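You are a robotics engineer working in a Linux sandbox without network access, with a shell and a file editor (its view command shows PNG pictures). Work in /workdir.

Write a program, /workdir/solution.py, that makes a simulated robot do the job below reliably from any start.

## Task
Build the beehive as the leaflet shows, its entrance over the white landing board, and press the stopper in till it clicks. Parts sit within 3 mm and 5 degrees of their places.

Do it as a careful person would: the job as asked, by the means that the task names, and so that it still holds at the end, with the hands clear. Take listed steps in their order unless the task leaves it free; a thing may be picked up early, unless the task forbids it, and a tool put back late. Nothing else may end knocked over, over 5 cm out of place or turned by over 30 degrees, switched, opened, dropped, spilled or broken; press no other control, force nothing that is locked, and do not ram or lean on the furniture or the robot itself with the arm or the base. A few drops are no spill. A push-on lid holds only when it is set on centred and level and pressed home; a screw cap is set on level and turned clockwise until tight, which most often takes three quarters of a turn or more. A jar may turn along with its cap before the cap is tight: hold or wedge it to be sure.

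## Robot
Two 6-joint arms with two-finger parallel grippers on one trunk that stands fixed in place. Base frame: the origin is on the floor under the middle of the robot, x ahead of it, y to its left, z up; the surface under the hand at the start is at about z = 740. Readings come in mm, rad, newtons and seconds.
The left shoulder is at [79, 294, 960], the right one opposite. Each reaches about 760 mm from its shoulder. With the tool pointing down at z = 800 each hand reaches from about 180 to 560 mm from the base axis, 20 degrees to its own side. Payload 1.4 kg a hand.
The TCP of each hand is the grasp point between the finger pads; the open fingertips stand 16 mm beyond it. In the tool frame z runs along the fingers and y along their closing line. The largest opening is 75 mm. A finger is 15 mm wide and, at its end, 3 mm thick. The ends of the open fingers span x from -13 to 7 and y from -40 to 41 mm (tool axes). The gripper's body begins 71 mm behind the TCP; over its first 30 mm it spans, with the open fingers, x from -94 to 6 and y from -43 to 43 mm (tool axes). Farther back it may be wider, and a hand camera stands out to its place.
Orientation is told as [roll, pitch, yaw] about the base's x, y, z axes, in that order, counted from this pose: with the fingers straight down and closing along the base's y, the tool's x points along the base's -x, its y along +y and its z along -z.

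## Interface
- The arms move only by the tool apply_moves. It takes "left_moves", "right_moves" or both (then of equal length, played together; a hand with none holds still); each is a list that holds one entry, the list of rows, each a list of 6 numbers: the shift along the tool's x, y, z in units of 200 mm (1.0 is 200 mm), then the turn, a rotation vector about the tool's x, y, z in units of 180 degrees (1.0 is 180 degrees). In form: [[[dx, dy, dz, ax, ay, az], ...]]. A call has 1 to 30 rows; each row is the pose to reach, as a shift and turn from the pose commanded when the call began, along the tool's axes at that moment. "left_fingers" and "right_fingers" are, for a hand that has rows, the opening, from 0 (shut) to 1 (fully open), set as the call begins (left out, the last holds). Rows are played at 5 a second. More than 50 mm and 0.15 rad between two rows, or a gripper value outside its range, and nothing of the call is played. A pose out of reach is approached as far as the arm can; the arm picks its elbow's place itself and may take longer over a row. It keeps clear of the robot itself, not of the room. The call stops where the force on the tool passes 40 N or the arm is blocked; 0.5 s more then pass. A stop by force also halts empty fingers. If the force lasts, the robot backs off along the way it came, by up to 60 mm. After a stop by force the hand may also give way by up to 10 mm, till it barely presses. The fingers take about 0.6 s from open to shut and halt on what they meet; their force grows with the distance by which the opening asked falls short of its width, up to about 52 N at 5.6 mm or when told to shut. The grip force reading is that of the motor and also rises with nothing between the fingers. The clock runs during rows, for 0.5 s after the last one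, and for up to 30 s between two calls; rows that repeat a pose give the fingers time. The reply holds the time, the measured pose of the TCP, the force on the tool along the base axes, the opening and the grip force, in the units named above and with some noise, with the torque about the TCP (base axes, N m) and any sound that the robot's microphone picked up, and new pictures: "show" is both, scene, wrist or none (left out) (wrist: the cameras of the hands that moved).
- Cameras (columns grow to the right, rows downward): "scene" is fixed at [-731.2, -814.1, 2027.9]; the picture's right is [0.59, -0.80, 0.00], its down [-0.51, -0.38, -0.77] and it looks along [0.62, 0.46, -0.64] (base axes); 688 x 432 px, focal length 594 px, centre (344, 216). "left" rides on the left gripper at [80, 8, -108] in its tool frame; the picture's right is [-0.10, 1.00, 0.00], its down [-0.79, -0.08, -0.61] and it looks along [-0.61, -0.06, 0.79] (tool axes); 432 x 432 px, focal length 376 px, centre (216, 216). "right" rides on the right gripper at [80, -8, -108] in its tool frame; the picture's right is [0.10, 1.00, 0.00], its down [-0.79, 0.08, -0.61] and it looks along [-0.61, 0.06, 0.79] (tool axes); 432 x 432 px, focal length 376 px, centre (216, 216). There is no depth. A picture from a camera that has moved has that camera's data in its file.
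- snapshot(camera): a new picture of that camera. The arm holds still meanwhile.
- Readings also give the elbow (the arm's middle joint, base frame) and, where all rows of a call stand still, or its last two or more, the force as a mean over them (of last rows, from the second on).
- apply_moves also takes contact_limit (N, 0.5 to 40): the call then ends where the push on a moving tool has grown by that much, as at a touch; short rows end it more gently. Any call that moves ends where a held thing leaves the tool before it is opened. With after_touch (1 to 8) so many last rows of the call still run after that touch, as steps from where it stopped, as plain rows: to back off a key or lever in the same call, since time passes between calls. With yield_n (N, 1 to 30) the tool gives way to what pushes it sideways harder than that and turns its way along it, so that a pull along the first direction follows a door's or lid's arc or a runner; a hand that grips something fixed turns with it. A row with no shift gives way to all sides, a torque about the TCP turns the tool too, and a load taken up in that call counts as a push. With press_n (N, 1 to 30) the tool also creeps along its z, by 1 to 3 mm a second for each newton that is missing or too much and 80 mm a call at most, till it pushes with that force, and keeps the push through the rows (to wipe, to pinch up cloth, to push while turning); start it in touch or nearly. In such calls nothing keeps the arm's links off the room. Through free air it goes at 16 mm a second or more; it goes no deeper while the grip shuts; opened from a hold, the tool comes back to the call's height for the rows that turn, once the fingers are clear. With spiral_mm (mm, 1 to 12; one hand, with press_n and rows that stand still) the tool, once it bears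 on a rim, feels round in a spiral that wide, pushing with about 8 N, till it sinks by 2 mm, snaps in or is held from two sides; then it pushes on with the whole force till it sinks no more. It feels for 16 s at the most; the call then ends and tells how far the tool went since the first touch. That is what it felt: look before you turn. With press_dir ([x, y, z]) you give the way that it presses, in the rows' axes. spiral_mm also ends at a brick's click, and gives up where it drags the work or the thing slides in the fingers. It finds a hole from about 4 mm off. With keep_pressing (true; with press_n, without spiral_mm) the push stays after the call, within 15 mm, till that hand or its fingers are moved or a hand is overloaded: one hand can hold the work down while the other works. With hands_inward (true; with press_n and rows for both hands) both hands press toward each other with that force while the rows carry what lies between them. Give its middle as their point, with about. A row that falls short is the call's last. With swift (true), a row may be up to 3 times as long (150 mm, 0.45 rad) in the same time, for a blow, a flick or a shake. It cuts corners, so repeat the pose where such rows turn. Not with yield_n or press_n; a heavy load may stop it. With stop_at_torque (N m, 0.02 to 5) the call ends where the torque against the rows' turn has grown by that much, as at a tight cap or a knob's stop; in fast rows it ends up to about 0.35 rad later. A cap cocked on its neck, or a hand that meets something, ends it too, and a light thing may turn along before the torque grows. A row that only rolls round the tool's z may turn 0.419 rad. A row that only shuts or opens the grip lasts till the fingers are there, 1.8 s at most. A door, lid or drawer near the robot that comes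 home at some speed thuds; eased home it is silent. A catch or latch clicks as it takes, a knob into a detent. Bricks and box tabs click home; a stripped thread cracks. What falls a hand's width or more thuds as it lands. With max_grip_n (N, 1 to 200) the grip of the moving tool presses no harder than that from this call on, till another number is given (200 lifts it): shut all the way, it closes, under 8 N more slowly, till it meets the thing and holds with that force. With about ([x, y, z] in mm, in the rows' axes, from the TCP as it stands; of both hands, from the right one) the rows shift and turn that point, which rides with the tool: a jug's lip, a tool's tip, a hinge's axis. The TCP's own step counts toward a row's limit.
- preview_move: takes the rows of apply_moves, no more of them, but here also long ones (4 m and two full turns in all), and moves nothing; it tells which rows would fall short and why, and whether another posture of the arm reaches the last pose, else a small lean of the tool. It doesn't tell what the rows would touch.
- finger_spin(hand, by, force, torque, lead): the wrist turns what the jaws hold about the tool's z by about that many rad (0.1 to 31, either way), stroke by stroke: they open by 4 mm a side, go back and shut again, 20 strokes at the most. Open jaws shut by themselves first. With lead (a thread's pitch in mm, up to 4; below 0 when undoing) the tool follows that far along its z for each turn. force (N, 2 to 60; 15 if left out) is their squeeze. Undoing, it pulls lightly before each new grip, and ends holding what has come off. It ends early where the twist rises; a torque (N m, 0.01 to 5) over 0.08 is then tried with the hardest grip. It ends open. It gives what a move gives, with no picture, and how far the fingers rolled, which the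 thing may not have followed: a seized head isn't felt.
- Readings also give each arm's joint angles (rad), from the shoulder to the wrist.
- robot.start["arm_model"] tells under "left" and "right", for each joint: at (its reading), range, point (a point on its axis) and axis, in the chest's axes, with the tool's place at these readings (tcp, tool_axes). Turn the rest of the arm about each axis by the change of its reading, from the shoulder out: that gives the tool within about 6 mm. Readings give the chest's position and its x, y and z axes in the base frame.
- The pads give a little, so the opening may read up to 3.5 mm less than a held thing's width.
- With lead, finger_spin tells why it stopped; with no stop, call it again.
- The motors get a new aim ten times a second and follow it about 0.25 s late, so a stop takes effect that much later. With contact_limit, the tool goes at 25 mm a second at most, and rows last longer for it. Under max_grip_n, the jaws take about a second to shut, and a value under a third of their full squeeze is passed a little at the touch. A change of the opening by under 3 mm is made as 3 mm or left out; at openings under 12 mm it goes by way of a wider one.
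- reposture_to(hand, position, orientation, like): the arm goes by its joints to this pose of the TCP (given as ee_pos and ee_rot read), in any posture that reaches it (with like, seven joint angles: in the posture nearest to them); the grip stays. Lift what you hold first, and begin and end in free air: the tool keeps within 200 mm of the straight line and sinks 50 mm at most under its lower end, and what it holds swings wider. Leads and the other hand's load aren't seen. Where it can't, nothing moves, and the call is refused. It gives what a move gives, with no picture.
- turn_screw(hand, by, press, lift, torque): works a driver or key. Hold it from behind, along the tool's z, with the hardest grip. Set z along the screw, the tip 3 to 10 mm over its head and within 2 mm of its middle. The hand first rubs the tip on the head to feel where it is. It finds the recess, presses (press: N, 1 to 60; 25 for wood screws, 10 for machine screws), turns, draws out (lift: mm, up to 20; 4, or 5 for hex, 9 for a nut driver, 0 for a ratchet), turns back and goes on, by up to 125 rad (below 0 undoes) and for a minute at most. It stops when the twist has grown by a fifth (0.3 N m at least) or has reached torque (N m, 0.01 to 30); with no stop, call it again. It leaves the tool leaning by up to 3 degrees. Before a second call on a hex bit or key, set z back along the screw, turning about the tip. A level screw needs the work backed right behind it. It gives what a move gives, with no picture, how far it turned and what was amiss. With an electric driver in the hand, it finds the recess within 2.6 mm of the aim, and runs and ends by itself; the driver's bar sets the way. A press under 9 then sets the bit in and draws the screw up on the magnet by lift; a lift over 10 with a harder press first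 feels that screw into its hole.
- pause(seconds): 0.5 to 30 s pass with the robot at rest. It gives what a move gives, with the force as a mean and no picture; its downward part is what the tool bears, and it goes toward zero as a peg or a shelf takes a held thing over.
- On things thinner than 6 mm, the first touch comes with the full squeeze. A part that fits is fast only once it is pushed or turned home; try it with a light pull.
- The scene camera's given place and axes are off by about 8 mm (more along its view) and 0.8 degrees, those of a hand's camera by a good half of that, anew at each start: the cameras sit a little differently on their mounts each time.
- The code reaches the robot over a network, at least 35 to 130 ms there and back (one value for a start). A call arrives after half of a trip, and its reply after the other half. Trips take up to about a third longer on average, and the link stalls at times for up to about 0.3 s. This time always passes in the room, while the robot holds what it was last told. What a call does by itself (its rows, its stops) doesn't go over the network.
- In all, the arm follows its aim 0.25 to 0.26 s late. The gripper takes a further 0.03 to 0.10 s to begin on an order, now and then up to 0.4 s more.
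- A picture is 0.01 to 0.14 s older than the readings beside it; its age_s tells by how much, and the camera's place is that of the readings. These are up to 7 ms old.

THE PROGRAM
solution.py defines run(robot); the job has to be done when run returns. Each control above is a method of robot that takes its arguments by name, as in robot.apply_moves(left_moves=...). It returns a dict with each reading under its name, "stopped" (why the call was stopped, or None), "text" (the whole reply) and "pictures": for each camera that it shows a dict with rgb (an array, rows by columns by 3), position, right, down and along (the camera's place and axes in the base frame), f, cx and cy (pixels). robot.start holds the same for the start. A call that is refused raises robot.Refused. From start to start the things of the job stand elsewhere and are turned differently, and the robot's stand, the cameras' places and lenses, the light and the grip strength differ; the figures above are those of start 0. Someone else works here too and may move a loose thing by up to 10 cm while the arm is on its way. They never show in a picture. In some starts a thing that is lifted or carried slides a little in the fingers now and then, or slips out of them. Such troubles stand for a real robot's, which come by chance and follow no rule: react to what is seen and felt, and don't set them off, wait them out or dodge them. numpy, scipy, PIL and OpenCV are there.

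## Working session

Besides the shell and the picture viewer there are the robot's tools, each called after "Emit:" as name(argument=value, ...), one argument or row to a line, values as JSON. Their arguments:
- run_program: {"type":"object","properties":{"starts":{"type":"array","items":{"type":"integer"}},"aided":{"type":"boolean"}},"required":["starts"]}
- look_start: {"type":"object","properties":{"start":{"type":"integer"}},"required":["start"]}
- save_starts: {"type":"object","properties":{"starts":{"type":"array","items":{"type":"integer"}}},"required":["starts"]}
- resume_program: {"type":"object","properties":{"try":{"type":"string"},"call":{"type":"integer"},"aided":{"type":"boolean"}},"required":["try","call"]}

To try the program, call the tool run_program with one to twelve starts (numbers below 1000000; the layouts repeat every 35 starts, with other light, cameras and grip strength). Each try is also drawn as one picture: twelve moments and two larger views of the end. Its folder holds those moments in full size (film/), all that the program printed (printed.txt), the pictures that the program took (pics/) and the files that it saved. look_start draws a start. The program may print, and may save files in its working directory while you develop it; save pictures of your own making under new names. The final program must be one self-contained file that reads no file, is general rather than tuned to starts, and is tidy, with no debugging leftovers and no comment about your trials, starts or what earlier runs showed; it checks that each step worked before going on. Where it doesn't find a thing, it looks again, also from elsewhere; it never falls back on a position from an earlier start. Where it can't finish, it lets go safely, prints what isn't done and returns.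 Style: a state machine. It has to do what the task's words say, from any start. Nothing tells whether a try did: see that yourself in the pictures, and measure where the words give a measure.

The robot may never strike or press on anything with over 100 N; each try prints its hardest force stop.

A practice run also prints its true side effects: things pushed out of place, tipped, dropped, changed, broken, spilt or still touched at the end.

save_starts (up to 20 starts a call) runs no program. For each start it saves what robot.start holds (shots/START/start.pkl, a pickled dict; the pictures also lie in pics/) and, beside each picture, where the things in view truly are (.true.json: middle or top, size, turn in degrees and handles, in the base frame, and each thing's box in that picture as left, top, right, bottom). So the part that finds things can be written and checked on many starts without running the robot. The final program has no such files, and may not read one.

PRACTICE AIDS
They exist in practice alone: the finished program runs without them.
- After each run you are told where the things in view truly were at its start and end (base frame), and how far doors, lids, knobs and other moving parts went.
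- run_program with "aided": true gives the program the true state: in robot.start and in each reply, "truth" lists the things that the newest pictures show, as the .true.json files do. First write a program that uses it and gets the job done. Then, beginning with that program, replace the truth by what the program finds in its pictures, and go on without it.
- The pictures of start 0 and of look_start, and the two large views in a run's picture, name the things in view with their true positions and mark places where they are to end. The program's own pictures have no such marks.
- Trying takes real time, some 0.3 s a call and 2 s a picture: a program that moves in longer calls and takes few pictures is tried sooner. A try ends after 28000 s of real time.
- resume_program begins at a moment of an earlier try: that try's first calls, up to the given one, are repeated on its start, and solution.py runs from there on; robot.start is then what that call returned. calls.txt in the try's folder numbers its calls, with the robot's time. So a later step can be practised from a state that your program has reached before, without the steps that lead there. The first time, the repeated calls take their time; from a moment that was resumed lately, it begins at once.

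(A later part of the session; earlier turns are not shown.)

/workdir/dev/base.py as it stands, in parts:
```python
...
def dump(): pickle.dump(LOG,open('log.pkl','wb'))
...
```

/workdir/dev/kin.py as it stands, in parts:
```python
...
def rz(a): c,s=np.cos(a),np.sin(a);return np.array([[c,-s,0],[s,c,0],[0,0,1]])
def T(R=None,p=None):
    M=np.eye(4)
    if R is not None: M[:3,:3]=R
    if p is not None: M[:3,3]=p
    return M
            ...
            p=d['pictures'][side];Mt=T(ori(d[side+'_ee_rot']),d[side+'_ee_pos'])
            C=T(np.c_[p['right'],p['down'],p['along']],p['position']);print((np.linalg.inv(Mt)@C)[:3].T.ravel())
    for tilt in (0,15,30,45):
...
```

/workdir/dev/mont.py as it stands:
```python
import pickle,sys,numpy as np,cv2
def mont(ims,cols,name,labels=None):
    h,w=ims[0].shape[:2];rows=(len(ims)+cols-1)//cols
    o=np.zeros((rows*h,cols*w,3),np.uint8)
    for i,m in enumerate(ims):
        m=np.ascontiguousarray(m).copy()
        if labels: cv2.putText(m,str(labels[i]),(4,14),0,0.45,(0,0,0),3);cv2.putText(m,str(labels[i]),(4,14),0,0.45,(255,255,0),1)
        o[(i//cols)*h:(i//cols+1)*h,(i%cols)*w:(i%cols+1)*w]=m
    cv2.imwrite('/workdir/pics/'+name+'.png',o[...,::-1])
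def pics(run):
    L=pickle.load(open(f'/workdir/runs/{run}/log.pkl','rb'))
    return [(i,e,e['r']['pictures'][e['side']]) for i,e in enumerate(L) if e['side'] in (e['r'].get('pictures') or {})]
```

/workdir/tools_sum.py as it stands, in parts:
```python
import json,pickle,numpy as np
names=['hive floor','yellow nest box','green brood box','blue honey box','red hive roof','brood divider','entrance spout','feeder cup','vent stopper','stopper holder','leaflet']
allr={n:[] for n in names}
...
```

View /workdir/pics/m.png

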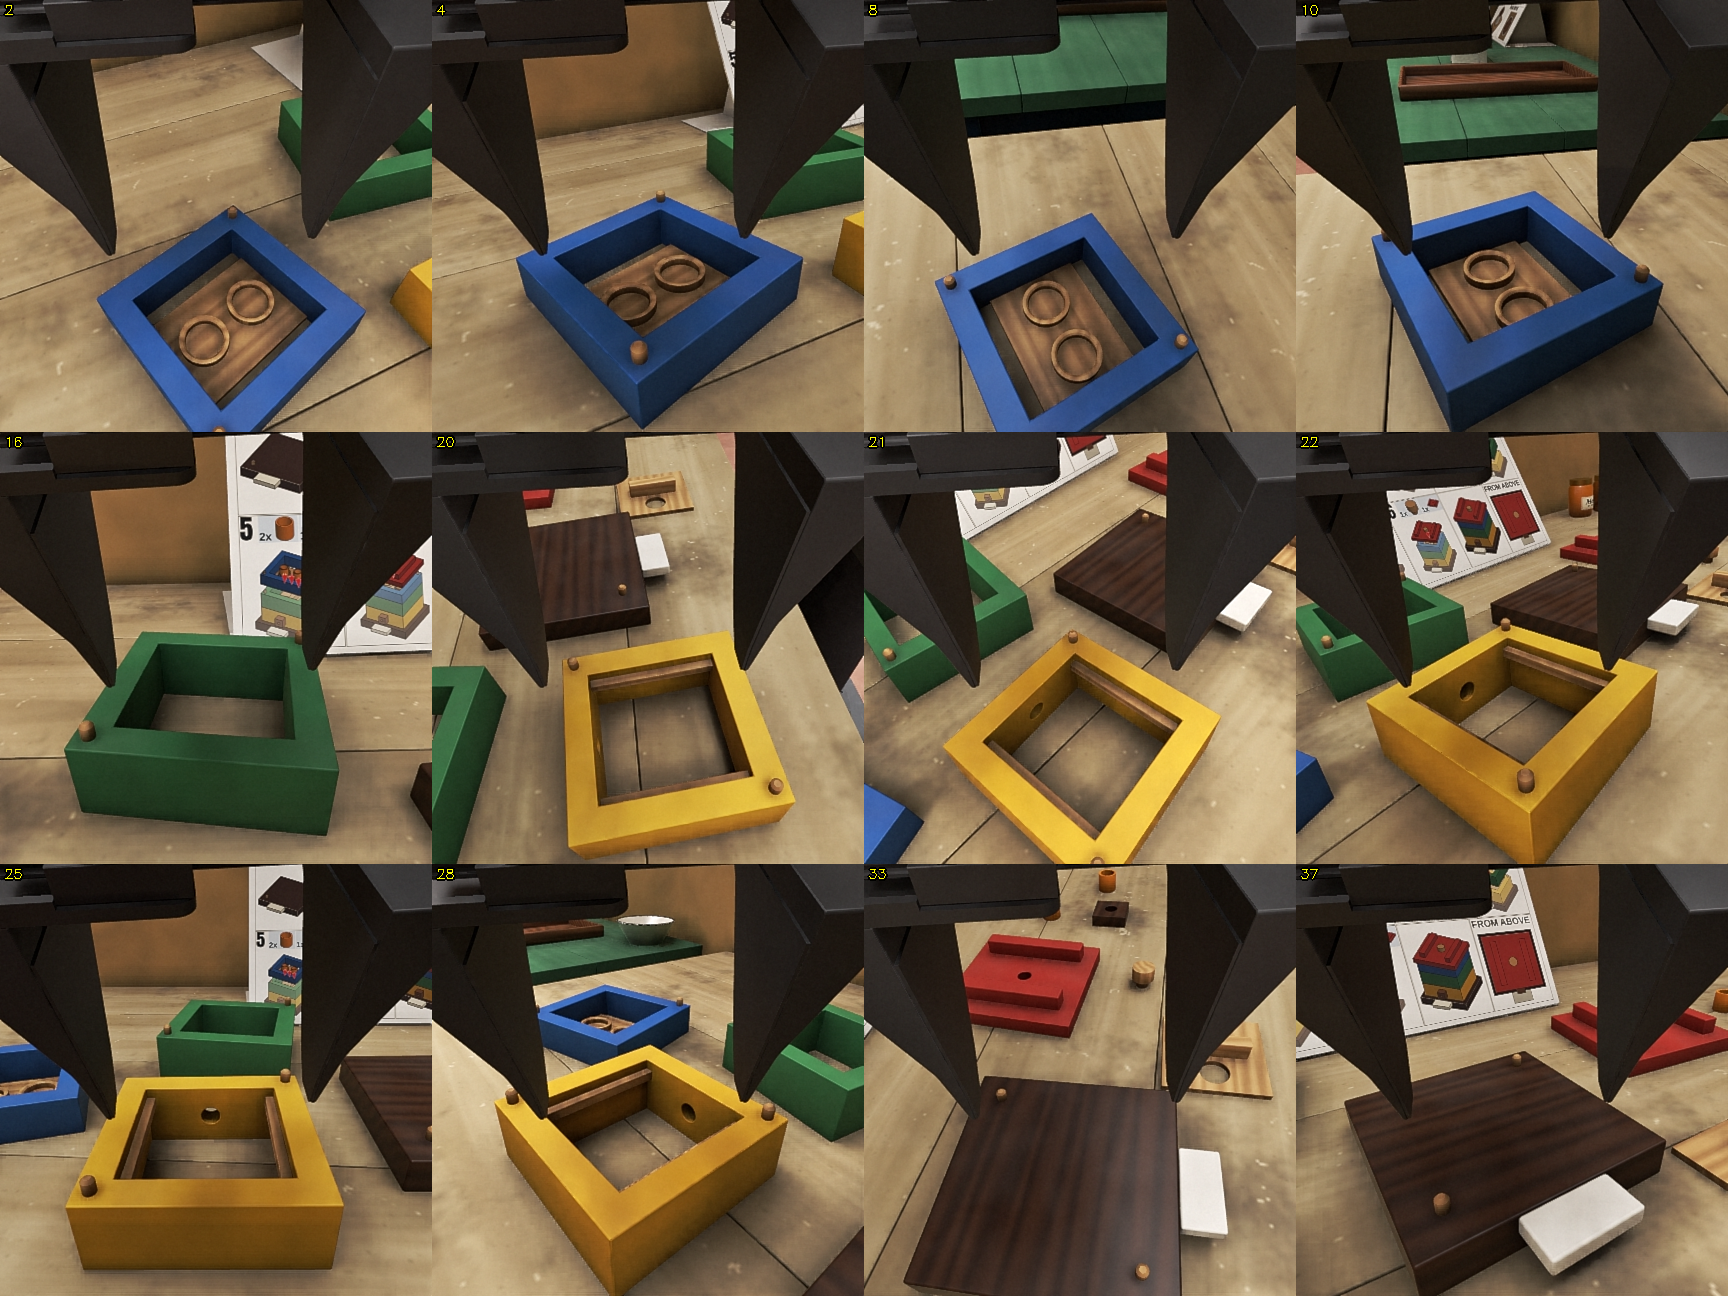

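View /workdir/pics/m2.png

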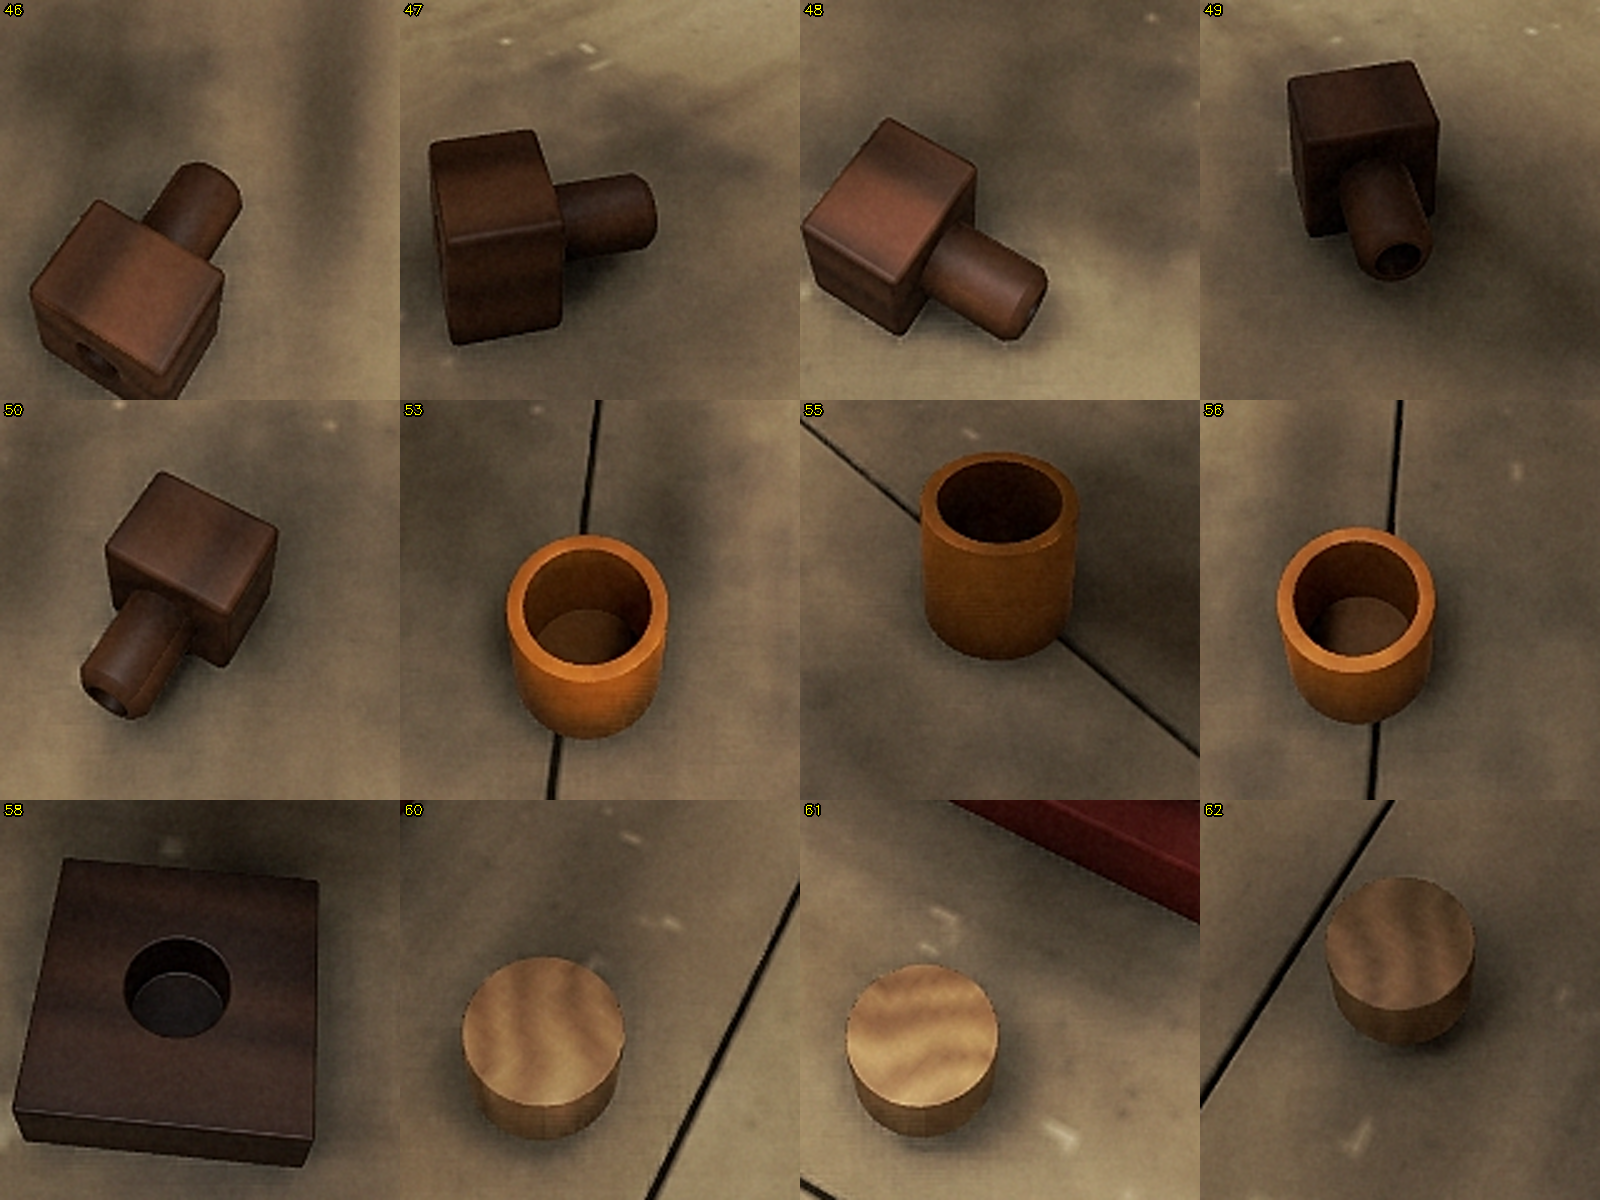

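```bash
cd /workdir; python3 -c "
import sys;sys.path.insert(0,'dev')
from mont import *
P=pics('005_start9')
Q=[p for p in P if p[1]['tag'] in('red hive roof','brood divider')]
Q=[Q[i] for i in (0,1,2,3,5,6,8,9)]
mont([p['rgb'][::-1,::-1] for i,e,p in Q],4,'m',[i for i,e,p in Q])
"
```

```text
(no output)
```

View /workdir/pics/m.png

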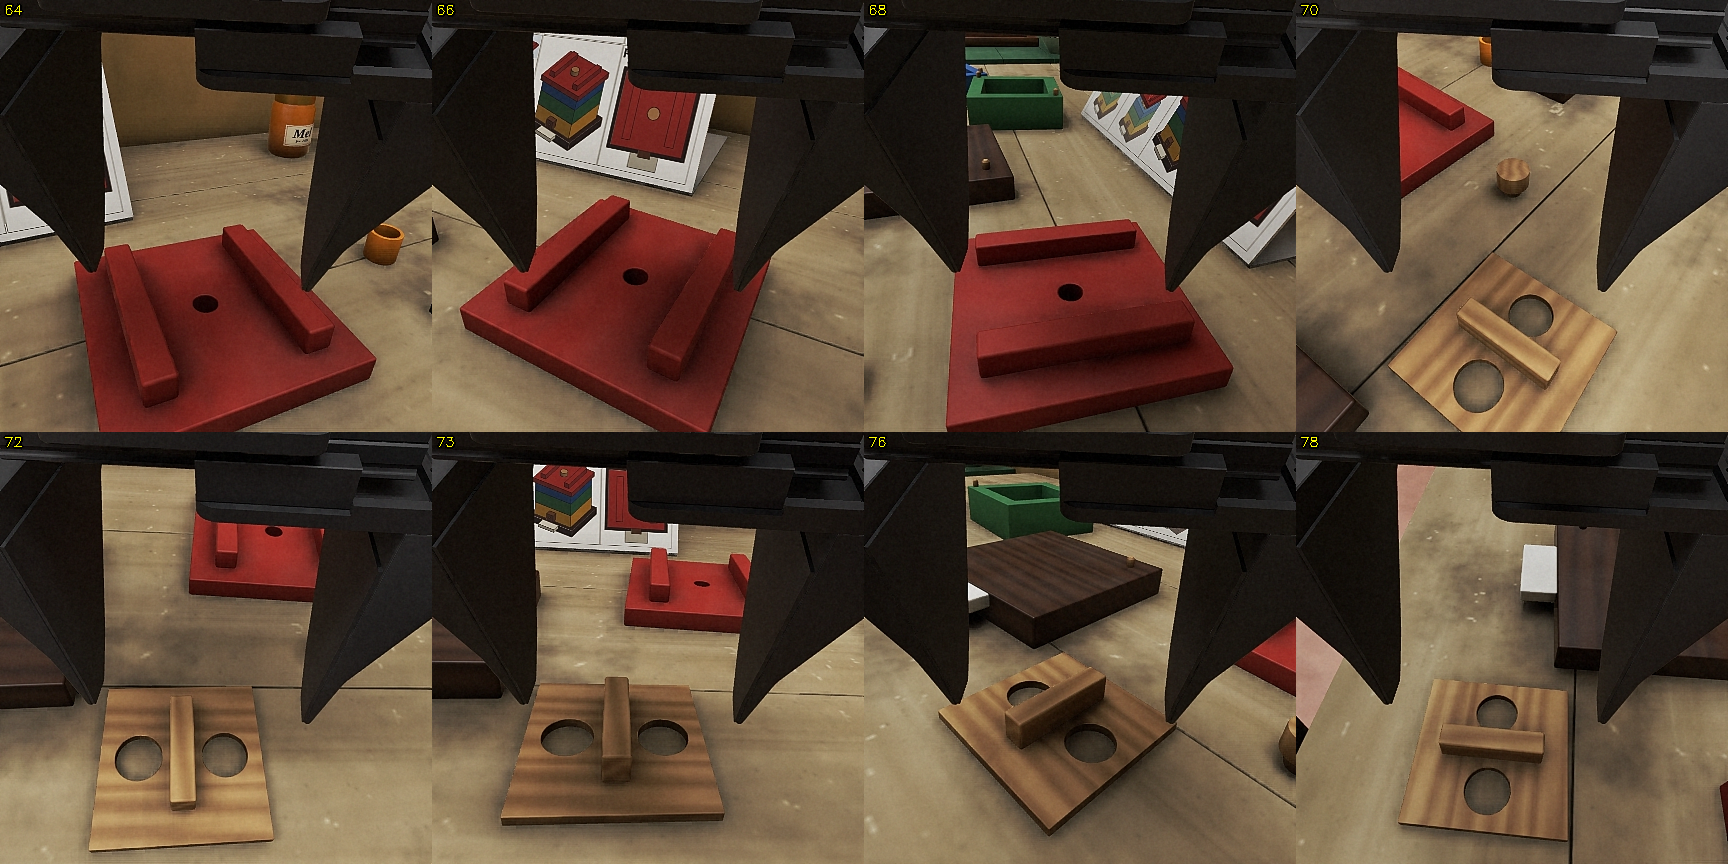

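```bash
cd /workdir; cat > dev/vis0.py <<'E'
import numpy as np, cv2
from scipy.spatial.transform import Rotation as Rot
from kin import *
inv=np.linalg.inv
def xf(M,P): return P@M[:3,:3].T+M[:3,3]
def se3(v): return T(Rot.from_rotvec(v[3:]).as_matrix(),v[:3])
def log3(M): return np.r_[M[:3,3],Rot.from_matrix(M[:3,:3]).as_rotvec()]
AX=np.eye(3)
class Shape:
    def __init__(s): s.boxes=[];s.cyls=[];s.P=[];s.D=[];s.id=[];s.n=0
    def add(s,P,D): s.P.append(P);s.D.append(D);s.id.append(np.full(len(P),s.n));s.n+=1
    def line(s,a,b,n=None):
        a,b=np.array(a,float),np.array(b,float);L=np.linalg.norm(b-a);n=n or 14
        t=(np.arange(n)+1)/(n+1);s.add(a+t[:,None]*(b-a),np.tile((b-a)/L,(n,1)))
    def circle(s,c,r,ax=2,n=24):
        t=np.arange(n)*2*np.pi/n;u,v=AX[(ax+1)%3],AX[(ax+2)%3]
        s.add(np.array(c)+r*(np.outer(np.cos(t),u)+np.outer(np.sin(t),v)),np.outer(-np.sin(t),u)+np.outer(np.cos(t),v))
    def wire(s,lo,hi,n=(16,16,6)):
        for k in range(3):
            i,j=(k+1)%3,(k+2)%3
            for u in(lo[i],hi[i]):
                for v in(lo[j],hi[j]):
                    a=np.zeros(3);a[i]=u;a[j]=v;b=a.copy();a[k]=lo[k];b[k]=hi[k];s.line(a,b,n[k])
    def block(s,lo,hi,n=(16,16,6)): s.boxes.append((lo,hi));s.wire(lo,hi,n)
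    def frame(s,o,i,h):
        s.wire((-o,-o,0),(o,o,h),(22,22,8));s.wire((-i,-i,0),(i,i,h),(16,16,6))
        s.boxes+=[((-o,-o,0),(-i,o,h)),((i,-o,0),(o,o,h)),((-o,-o,0),(o,-i,h)),((-o,i,0),(o,o,h))]
    def rod(s,c,r,h,ax=2,n=4): s.cyls.append((np.array(c,float),r,h,ax,n))
    def done(s):
        s.P,s.D,s.id=np.vstack(s.P),np.vstack(s.D),np.concatenate(s.id);s.boxes=np.array(s.boxes,float).reshape(-1,2,3);return s
    def samples(s,eye):
        P,D,I=[s.P],[s.D],[s.id]
        for k,(c,r,h,ax,n) in enumerate(s.cyls):
            a=AX[ax];e=eye-c;e=e-a*(e@a);d=np.linalg.norm(e);cs=min(r/max(d,1e-6),1);e=e/max(d,1e-6)
            for sg in(-1,1):
                o=r*(cs*e+sg*np.sqrt(1-cs*cs)*np.cross(a,e))
                P.append(c+o+np.outer((np.arange(n)+1)/(n+1)*h,a));D.append(np.tile(a,(n,1)));I.append(np.full(n,s.n+k))
        return np.vstack(P),np.vstack(D),np.concatenate(I)
    def hides(s,eye,P,eps=0.25):
        d=P-eye;out=np.zeros(len(P),bool);d=np.where(np.abs(d)<1e-9,1e-9,d)
        for lo,hi in s.boxes:
            a,b=(lo+eps-eye)/d,(hi-eps-eye)/d
            t0,t1=np.minimum(a,b).max(1),np.maximum(a,b).min(1);out|=(t0<t1)&(t0<1)&(t1>0)
        for c,r,h,ax,_ in s.cyls:
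            k=[i for i in range(3) if i!=ax];e=(eye-c)[k];A=(d[:,k]**2).sum(1);B=d[:,k]@e;disc=B*B-A*(e@e-(r-eps)**2)
            sq=np.sqrt(np.maximum(disc,0));a,b=(c[ax]+eps-eye[ax])/d[:,ax],(c[ax]+h-eps-eye[ax])/d[:,ax]
            t0=np.maximum((-B-sq)/A,np.minimum(a,b));t1=np.minimum((-B+sq)/A,np.maximum(a,b));out|=(disc>0)&(t0<t1)&(t0<1)&(t1>0)
        return out
DIM=dict(o=70,i=50,hy=50,hg=50,hb=36,pa=60,pr=4,ph=10,fo=84,fh=28,bw=27,bl=30,bz0=14,bz1=24,ly=50,lx=42,lz0=36,lz1=44,hz=25,hr=8,
  sy=38,sz=6,rx=20,ro=18,ri=15,rz=11,Ro=76,Rh=20,Rx0=38,Rx1=54,Ry=62,Rr=8,do=49,dh=4,dw=7,dl=35,dx=26,dr=15,
  sh=13,sd=20,sr=7.5,sl=19,cr=14,ci=11,ch=27,tr=13,th=26,t0=12,ts=8,Ho=24,Hh=16,Hr=8.5,Rt=36,dt=24)
def shapes(d):
    S={}
    def pegs(s,z):
        for g in(-1,1): s.rod((g*d['pa'],g*d['pa'],z),d['pr'],d['ph']-1.5,n=3)
    s=S['hive floor']=Shape();s.block((-d['fo'],-d['fo'],0),(d['fo'],d['fo'],d['fh']),(24,24,6));pegs(s,d['fh'])
    s.block((-d['bw'],-d['fo']-d['bl'],d['bz0']),(d['bw'],-d['fo'],d['bz1']),(10,6,2))
    for n,h in(('yellow nest box','hy'),('green brood box','hg'),('blue honey box','hb')):
        s=S[n]=Shape();s.frame(d['o'],d['i'],d[h]);pegs(s,d[h])
    s=S['yellow nest box']
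    for g in(-1,1):
        x=sorted((g*d['lx'],g*d['i']));s.block((x[0],-d['ly'],d['lz0']),(x[1],d['ly'],d['lz1']),(1,12,1))
    for y in(-d['o'],-d['i']): s.circle((0,y,d['hz']),d['hr'],1,16)
    s=S['blue honey box'];s.block((-d['i'],-d['sy'],0),(d['i'],d['sy'],d['sz']),(12,10,1))
    for g in(-1,1):
        for r in('ro','ri'): s.circle((g*d['rx'],0,d['rz']),d[r])
    s=S['red hive roof']=Shape();s.block((-d['Ro'],-d['Ro'],0),(d['Ro'],d['Ro'],d['Rh']),(24,24,4));s.circle((0,0,d['Rh']),d['Rr'],n=16)
    for g in(-1,1):
        x=sorted((g*d['Rx0'],g*d['Rx1']));s.block((x[0],-d['Ry'],d['Rh']),(x[1],d['Ry'],d['Rt']),(3,16,3))
    s=S['brood divider']=Shape();s.block((-d['do'],-d['do'],0),(d['do'],d['do'],d['dh']),(16,16,1));s.block((-d['dw'],-d['dl'],d['dh']),(d['dw'],d['dl'],d['dt']),(3,10,3))
    for g in(-1,1): s.circle((g*d['dx'],0,d['dh']),d['dr'])
    s=S['entrance spout']=Shape();s.block((-d['sh'],-d['sd'],0),(d['sh'],0,2*d['sh']),(7,6,7));s.rod((0,0,d['sh']),d['sr'],d['sl']-2,1,6);s.circle((0,d['sl']-2,d['sh']),d['sr'],1,12)
    s=S['feeder cup']=Shape();s.rod((0,0,0),d['cr'],d['ch'],n=7)
    s.circle((0,0,d['ch']),d['cr'],n=32);s.circle((0,0,d['ch']),d['ci'],n=32);s.circle((0,0,0),d['cr'],n=32)
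    s=S['vent stopper']=Shape();s.rod((0,0,d['t0']),d['tr'],d['th']-d['t0'],n=5);s.rod((0,0,0),d['ts'],d['t0'],n=3)
    s.circle((0,0,d['th']),d['tr'],n=32);s.circle((0,0,d['t0']),d['tr'],n=32)
    s=S['stopper holder']=Shape();s.block((-d['Ho'],-d['Ho'],0),(d['Ho'],d['Ho'],d['Hh']),(10,10,4));s.circle((0,0,d['Hh']),d['Hr'],n=16)
    return {k:v.done() for k,v in S.items()}
def truepose(t):
    off={'hive floor':15,'entrance spout':0.5}.get(t['name'],0);R=rz(np.radians(t['yaw']))
    return T(R,np.r_[t['centre'][:2],t['foot_top_z'][0]]+R@[0,off,0])
class Pic:
    def __init__(s,p):
        s.rgb=p['rgb'];s.f=p['f'];s.c=np.array([p['cx'],p['cy']])-0.5
        s.M=T(Rot.from_matrix(np.c_[p['right'],p['down'],p['along']]).as_matrix(),p['position'])
        s.lg=np.log(cv2.GaussianBlur(s.rgb.astype(np.float32),(0,0),0.7)+12)
        b=cv2.GaussianBlur(s.rgb.astype(np.float32),(0,0),1.5);mx=b.max(2);mn=b.min(2)
        g=((mx<110)&(b[...,0]-b[...,2]<0.2*mx+3)&(mx-mn<0.3*mx+3)).astype(np.uint8);g[:140]=0
        g=cv2.morphologyEx(g,cv2.MORPH_OPEN,np.ones((3,3)));n,l=cv2.connectedComponents(g);k=np.unique(l[-3:]);g=np.isin(l,k[k>0])
        s.block=cv2.dilate(g.astype(np.uint8),np.ones((9,9)))>0
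    def proj(s,Q): return Q[:,:2]/Q[:,2:]*s.f+s.c
def visible(pic,sh,X,others=()):
    eye=inv(X)[:3,3];P,D,I=sh.samples(eye);v=~sh.hides(eye,P);Q=xf(X,P)
    for o,Y in others: Yi=inv(Y);v&=~o.hides(Yi[:3,3],xf(Yi,Q),-1.0)
    v&=Q[:,2]>20;uv=pic.proj(np.where(v[:,None],Q,1));h,w=pic.block.shape
    v&=(uv>3).all(1)&(uv[:,0]<w-4)&(uv[:,1]<h-4);k=np.where(v)[0];k=k[~pic.block[uv[k,1].round().astype(int),uv[k,0].round().astype(int)]]
    return k,P[k],D[k],I[k]
def edges(pic,X,P,D,reach,sig):
    Q=xf(X,P);uv=pic.proj(Q);t=pic.proj(Q+0.1*D@X[:3,:3].T)-uv;t/=np.linalg.norm(t,axis=1)[:,None]+1e-12;n=np.c_[-t[:,1],t[:,0]]
    st=0.5;o=np.arange(-reach-1.5,reach+1.6,st)
    prof=0
    for k in(-1.5,0,1.5):
        g=(uv+k*t)[:,None]+o[None,:,None]*n[:,None];prof=prof+cv2.remap(pic.lg,g.astype(np.float32),None,cv2.INTER_LINEAR,borderMode=cv2.BORDER_REPLICATE)/3
    G=prof[:,4:]-prof[:,:-4];m=G.mean(2,keepdims=True);G=np.sqrt(m[...,0]**2+4*((G-m)**2).sum(2));o=o[2:-2]
    c=G[:,1:-1];pk=(c>=G[:,:-2])&(c>G[:,2:]);sc=pk*c/(c+0.15)*np.exp(-0.5*(o[1:-1]/sig)**2)
    j=sc.argmax(1)+1;r=np.arange(len(P));a,b,c=G[r,j-1],G[r,j],G[r,j+1]
    off=o[j]+st*np.clip(0.5*(a-c)/np.minimum(a-2*b+c,-1e-9),-1,1)
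    w=np.clip((b-0.03)/0.15,0,1)*(sc.max(1)>0)
    return uv+off[:,None]*n,n,w,off
def jac(pic,X,P,n):
    Q=xf(X,P);z=Q[:,2];g=np.c_[n/z[:,None],-(n*Q[:,:2]).sum(1)/z**2]*pic.f;g=g@X[:3,:3]
    return np.c_[g,np.cross(P,g)]
def fit(pic,sh,X,prior,others=(),sigs=(8,6,4,3,2,1.5,1.2,1.0)):
    X0=X.copy();Pi=np.diag(1/np.array(prior)**2)
    for sig in sigs:
        k,P,D,I=visible(pic,sh,X,others)
        if len(k)<8: return X,0,None
        tgt,n,w,off=edges(pic,X,P,D,np.ceil(2.5*sig),sig)
        for it in range(3):
            r=((tgt-pic.proj(xf(X,P)))*n).sum(1);J=jac(pic,X,P,n);s=max(sig*0.5,0.5);W=w/(1+(r/s)**2)**2/s**2
            H=J.T@(J*W[:,None])+Pi;X=X@se3(np.linalg.solve(H,J.T@(W*r)-Pi@log3(inv(X0)@X)))
    return X,float((w*np.exp(-0.5*(r/0.7)**2)).mean()),dict(k=k,tgt=tgt,n=n,w=w,r=r,I=I,H=H,P=P)
def shift_search(pic,sh,X,rad=45):
    k,P,D,I=visible(pic,sh,X)
    if len(k)<8: return X
    Q=xf(X,P);uv=pic.proj(Q);t=pic.proj(Q+0.1*D@X[:3,:3].T)-uv;t/=np.linalg.norm(t,axis=1)[:,None];n=np.c_[-t[:,1],t[:,0]]
    gx=cv2.Sobel(pic.lg,cv2.CV_32F,1,0)/4;gy=cv2.Sobel(pic.lg,cv2.CV_32F,0,1)/4;b=(np.arctan2(n[:,1],n[:,0])/np.pi*8).round().astype(int)%8;tot=0
    for a in range(8):
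        G=gx*np.cos(a*np.pi/8)+gy*np.sin(a*np.pi/8);m=G.mean(2,keepdims=True);G=np.sqrt(m[...,0]**2+4*((G-m)**2).sum(2));G=G/(G+0.25)*~pic.block
        G=np.pad(cv2.GaussianBlur(G,(0,0),2),rad+1)
        for u,v in uv[b==a].round().astype(int): tot=tot+G[v+1:v+2*rad+2,u+1:u+2*rad+2]
    v,u=np.unravel_index(tot.argmax(),tot.shape);c=uv.mean(0)-pic.c
    a=np.r_[c,pic.f];b=np.r_[c+[u-rad,v-rad],pic.f];rv=np.cross(a,b)/np.linalg.norm(a)/np.linalg.norm(b)
    return se3(np.r_[0,0,0,rv])@X
def draw(pic,items,z=2):
    im=cv2.resize(pic.rgb,None,fx=z,fy=z,interpolation=cv2.INTER_CUBIC)
    for sh,X in items:
        k,P,D,I=visible(pic,sh,X)
        for u in pic.proj(xf(X,P)): cv2.circle(im,tuple(((u+0.5)*z*16-8).round().astype(int)),14,(0,255,255),-1,cv2.LINE_AA,4)
    return im
E
cat > dev/g1.py <<'E'
import sys;sys.path.insert(0,'/workdir/dev')
from vis0 import *;from mont import *
from scipy.optimize import least_squares
np.set_printoptions(precision=2,suppress=True,linewidth=170)
PP=pics('005_start9');d=dict(DIM);S=shapes(d);V=[]
for i,e,p in PP:
    n=e['tag'];pic=Pic(p);X=inv(pic.M)@truepose(e['truth'][n][0])
    if n=='feeder cup':
        X=min([inv(pic.M)@truepose(t) for t in e['truth'][n]],key=lambda X:np.hypot(X[0,3],X[1,3]))
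    big=n not in('feeder cup','vent stopper','entrance spout','stopper holder')
    pr=[10,10,10,.07,.07,.07] if big else [10,10,10,.05,.05,.05]
    X=shift_search(pic,S[n],X);X,q,o=fit(pic,S[n],X,pr)
    V.append([i,n,pic,X,pr,e])
keys=[k for k in d if k not in('o','fo','Ro','do','sh','cr','tr','Ho','ph','ts')]
for rnd in range(5):
    H=np.eye(len(keys))/3**2;b=np.zeros(len(keys));S=shapes(d);Sd=[shapes({**d,k:d[k]+0.01}) for k in keys];qs=[]
    for v in V:
        i,n,pic,X,pr,e=v
        X,q,o=fit(pic,S[n],X,pr,sigs=(4,3,2.5) if rnd<2 else (2,1.5));v[3]=X;qs.append(q)
        eye=inv(X)[:3,3];u0=pic.proj(xf(X,o['P']))
        Jd=np.array([((pic.proj(xf(X,s[n].samples(eye)[0][o['k']]))-u0)*o['n']).sum(1)/0.01 for s in Sd]).T
        J=jac(pic,X,o['P'],o['n']);s=2 if rnd<2 else 0.8;W=o['w']/(1+(o['r']/s)**2)**2
        A=J.T@(J*W[:,None])+np.diag(1/np.array(pr)**2);B=J.T@(Jd*W[:,None])
        H+=Jd.T@(Jd*W[:,None])-B.T@np.linalg.solve(A,B);b+=Jd.T@(W*o['r'])-B.T@np.linalg.solve(A,J.T@(W*o['r']))
    for k,x in zip(keys,np.linalg.solve(H,b)): d[k]+=x
    print(np.mean(qs))
print({k:round(float(d[k]),1) for k in d});print(np.array(qs))
S=shapes(d)
sel=[v for v in V if v[0] in(4,10,22,25,37,66,76,48)]
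mont([draw(v[2],[(S[v[1]],v[3])])[::-1,::-1][330:,130:-130] for v in sel],3,'m',[v[0] for v in sel])
pickle.dump((d,[(v[0],v[1],v[3]) for v in V]),open('/workdir/dev/g1.pkl','wb'))
E
time python3 dev/g1.py
```

```text
0.6574904548783741
0.7466384014112909
0.7640924255090635
0.7702591656636734
0.7730349901635354
{'o': 70.0, 'i': 50.2, 'hy': 48.6, 'hg': 48.4, 'hb': 34.1, 'pa': 60.2, 'pr': 3.9, 'ph': 10.0, 'fo': 84.0, 'fh': 28.7, 'bw': 27.6, 'bl': 30.9, 'bz0': 15.7, 'bz1': 24.9, 'ly': 50.1, 'lx': 43.1, 'lz0': 33.3, 'lz1': 40.8, 'hz': 23.7, 'hr': 7.2, 'sy': 37.8, 'sz': 4.8, 'rx': 20.9, 'ro': 17.7, 'ri': 15.3, 'rz': 9.4, 'Ro': 76.0, 'Rh': 16.6, 'Rx0': 38.2, 'Rx1': 54.7, 'Ry': 59.9, 'Rr': 8.1, 'do': 49.0, 'dh': 5.2, 'dw': 6.6, 'dl': 33.9, 'dx': 26.1, 'dr': 14.1, 'sh': 13.0, 'sd': 20.0, 'sr': 7.2, 'sl': 19.3, 'cr': 14.0, 'ci': 11.0, 'ch': 26.2, 'tr': 13.0, 'th': 26.6, 't0': 11.8, 'ts': 8.0, 'Ho': 24.0, 'Hh': 15.5, 'Hr': 9.2, 'Rt': 33.9, 'dt': 23.3}
[0.49 0.72 0.74 0.74 0.75 0.72 0.74 0.89 0.84 0.91 0.85 0.86 0.83 0.81 0.78 0.89 0.82 0.86 0.69 0.78 0.58 0.86 0.42 0.64 0.41 0.54 0.82 0.84 0.75 0.79 0.8  0.86 0.91
 0.9  0.86 0.9  0.93 0.92 0.9  0.55 0.7  0.79 0.79 0.46 0.86 0.84 0.83 0.82 0.85 0.76 0.8  0.84]
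real	0m9.804s
user	0m11.312s
sys	0m0.759s
```

View /workdir/pics/m.png

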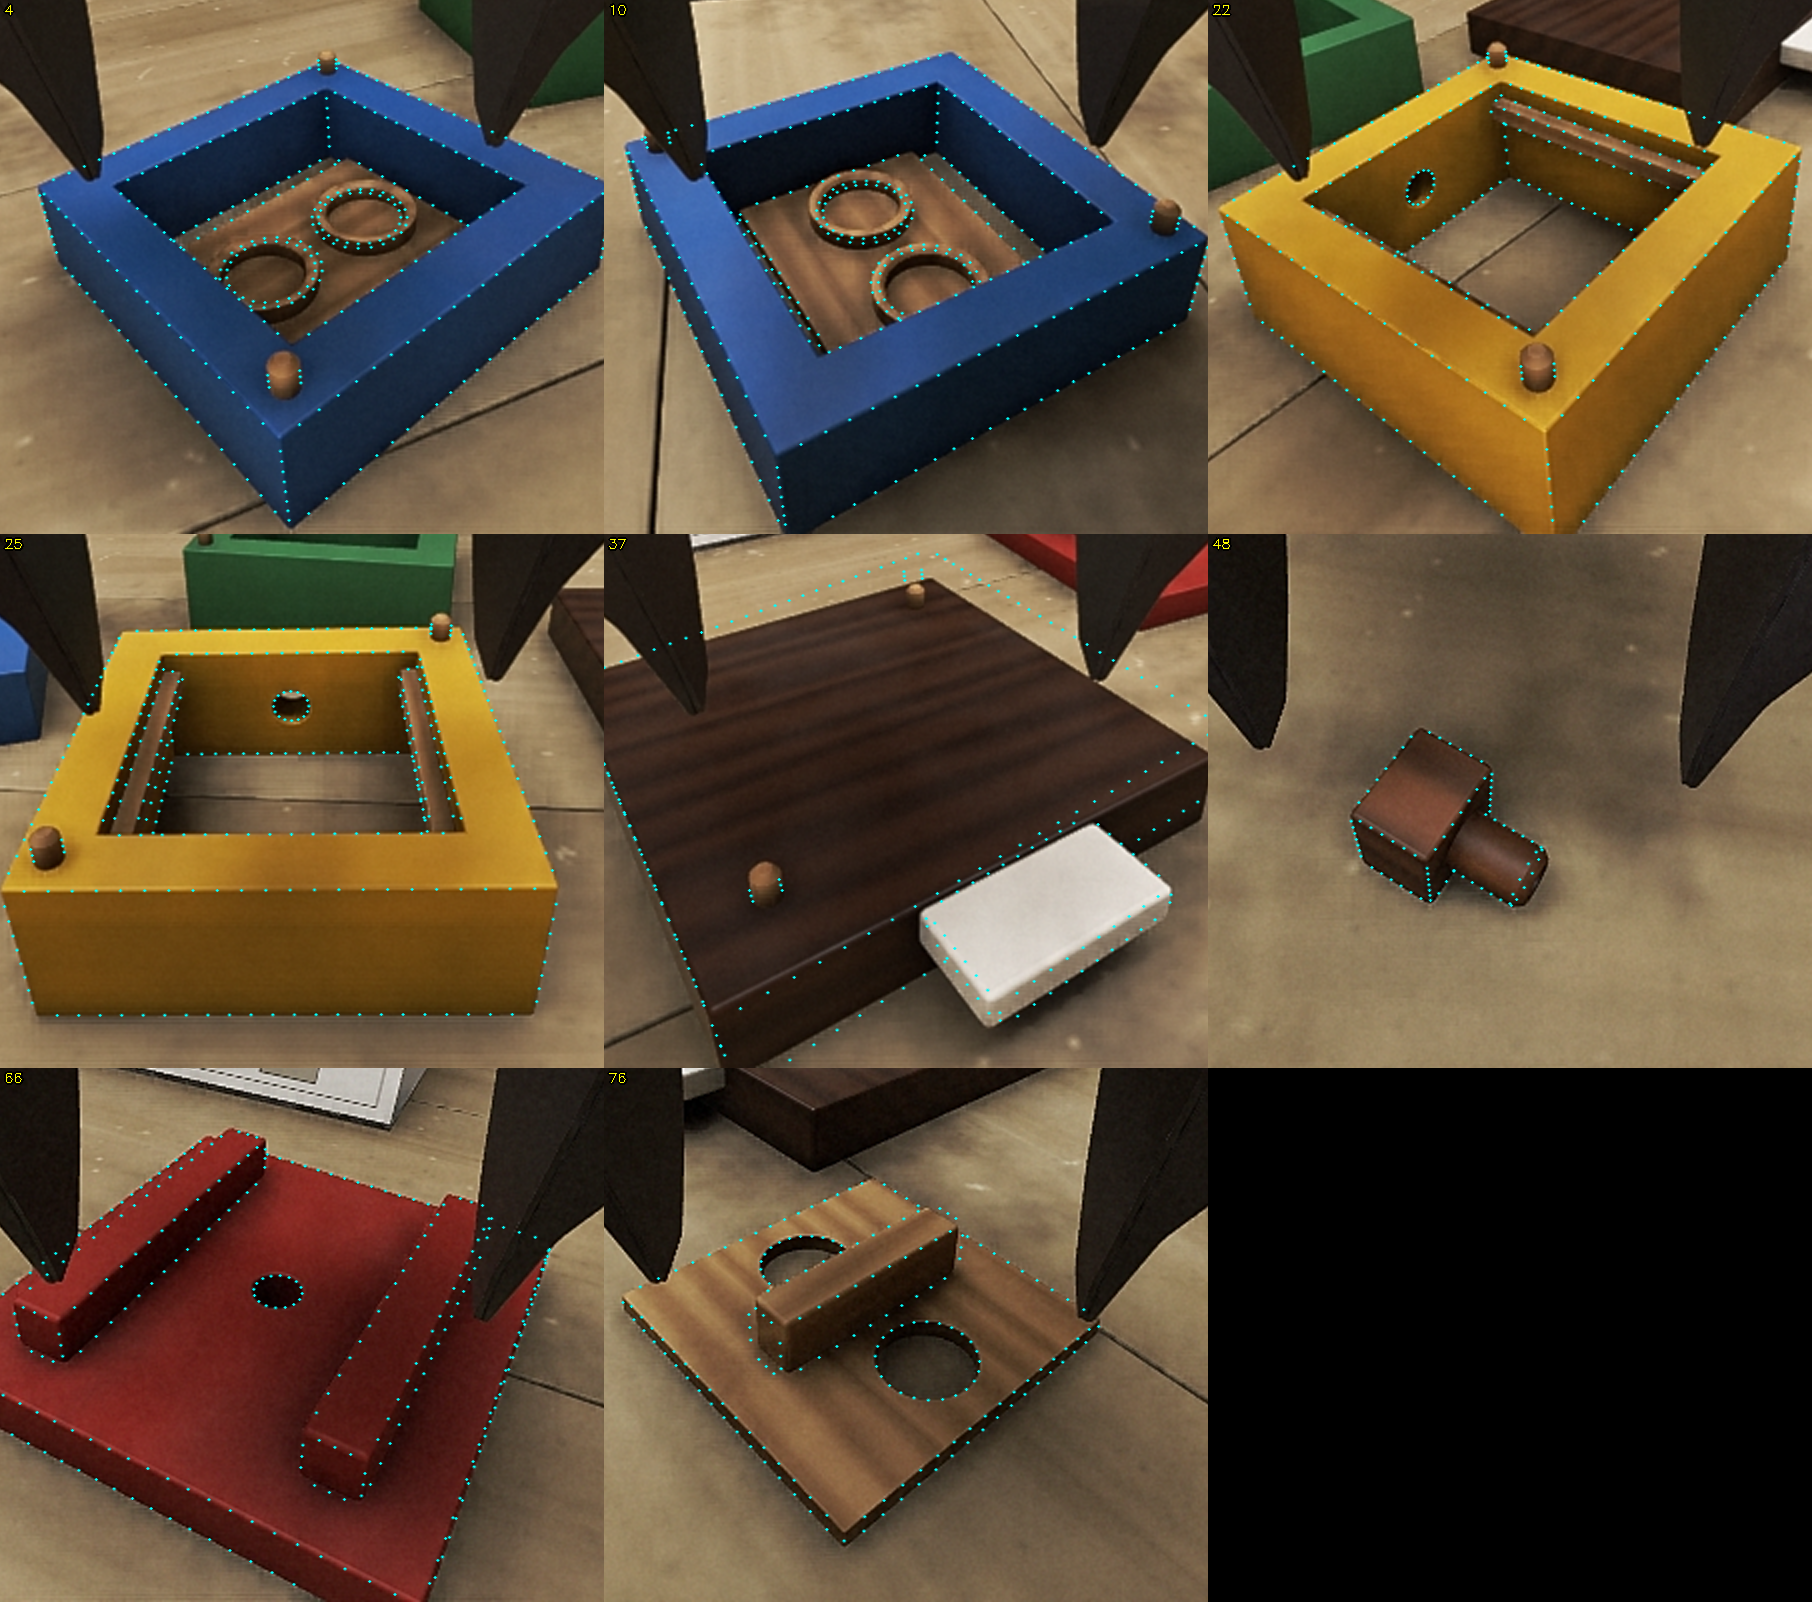

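```bash
cd /workdir; python3 - <<'E'
import re
s=open('dev/vis0.py').read()
s=s.replace("s.block((-d['fo'],-d['fo'],0),(d['fo'],d['fo'],d['fh']),(24,24,6))","s.block((-d['fo'],-d['f0'],0),(d['fo'],d['f1'],d['fh']),(24,24,6))")
s=s.replace("s.block((-d['bw'],-d['fo']-d['bl'],d['bz0']),(d['bw'],-d['fo'],d['bz1']),(10,6,2))","s.block((-d['bw'],-d['f0']-d['bl'],d['bz0']),(d['bw'],-d['f0'],d['bz1']),(10,6,2))")
s=s.replace("def shapes(d):","DIM.update(f0=82,f1=82,bl=32,fh=26,hy=48,hg=48,hb=34,ph=12,rx=24,ro=19,ri=16,rz=10,sz=5,sy=36,dw=6,dl=32,dt=24,dh=4,Rh=18,Rx0=39,Rx1=53,Ry=60,lz0=33,lz1=40,hz=24,bz0=14,bz1=22)\ndef shapes(d):")
s=s.replace("d['ph']-1.5","d['ph']-3").replace("g=((mx<110)&(b[...,0]-b[...,2]<0.2*mx+3)&(mx-mn<0.3*mx+3))","g=((mx<110)&(b[...,0]-b[...,2]<0.22*mx+4)&(mx-mn<0.3*mx+4))")
open('dev/vis0.py','w').write(s)
s=open('dev/g1.py').read()
s=s.replace("for rnd in range(5)","for rnd in range(8)").replace("rnd<2","rnd<4")
s+='''
def rect(i,z,half,res,ax=2,c=(0,0)):
    v=[v for v in V if v[0]==i][0];g=np.arange(-half,half,2*half/res);x,y=np.meshgrid(g+c[0],-g+c[1])
    P=np.c_[x.ravel(),y.ravel(),np.full(x.size,z)] if ax==2 else np.c_[x.ravel(),np.full(x.size,z),y.ravel()]
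    uv=v[2].proj(xf(v[3],P)).reshape(res,res,2).astype(np.float32);im=cv2.remap(v[2].rgb,uv,None,cv2.INTER_CUBIC)
    im=(255*(im/255.)**0.7).astype(np.uint8)
    for a in range(-120,121,10):
        for b in range(-120,121,10): cv2.circle(im,(int(round((a-c[0]+half)*res/2/half)),int(round((half-b+c[1])*res/2/half))),1 if a%50 or b%50 else 3,(0,255,255),-1)
    return im
mont([rect(8,d['rz'],60,600),rect(33,d['fh'],120,600),rect(66,d['Rt'],80,600),rect(72,d['dt'],60,600),rect(25,-50,60,600,1,(0,25)),rect(48,13,30,600)],3,'m2')
'''
open('dev/g1.py','w').write(s)
E
python3 dev/g1.py
```

```text
0.6915894879861563
0.7689755127755086
0.7914493917775822
0.8004659215755285
0.8093039386078311
0.8117535309581236
0.8145062178602586
0.8154869097598694
{'o': 70.0, 'i': 50.2, 'hy': 48.6, 'hg': 48.4, 'hb': 34.1, 'pa': 60.3, 'pr': 3.9, 'ph': 12.0, 'fo': 84.0, 'fh': 26.4, 'bw': 27.7, 'bl': 32.2, 'bz0': 12.3, 'bz1': 21.4, 'ly': 50.1, 'lx': 43.1, 'lz0': 33.3, 'lz1': 40.8, 'hz': 23.8, 'hr': 7.1, 'sy': 37.8, 'sz': 4.8, 'rx': 24.1, 'ro': 18.9, 'ri': 14.8, 'rz': 10.3, 'Ro': 76.0, 'Rh': 16.6, 'Rx0': 38.1, 'Rx1': 54.8, 'Ry': 59.8, 'Rr': 8.1, 'do': 49.0, 'dh': 5.2, 'dw': 6.7, 'dl': 31.6, 'dx': 26.1, 'dr': 14.0, 'sh': 13.0, 'sd': 20.0, 'sr': 7.2, 'sl': 20.0, 'cr': 14.0, 'ci': 11.0, 'ch': 26.2, 'tr': 13.0, 'th': 25.9, 't0': 11.1, 'ts': 8.0, 'Ho': 24.0, 'Hh': 15.5, 'Hr': 9.2, 'Rt': 33.9, 'dt': 22.9, 'f0': 83.7, 'f1': 84.2}
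[0.83 0.78 0.81 0.8  0.83 0.77 0.81 0.39 0.84 0.92 0.85 0.86 0.83 0.81 0.78 0.89 0.82 0.86 0.73 0.79 0.71 0.86 0.7  0.86 0.41 0.72 0.84 0.85 0.79 0.81 0.8  0.86 0.91
 0.9  0.85 0.91 0.93 0.92 0.9  0.56 0.72 0.78 0.88 0.88 0.9  0.88 0.87 0.87 0.89 0.84 0.87 0.91]
```

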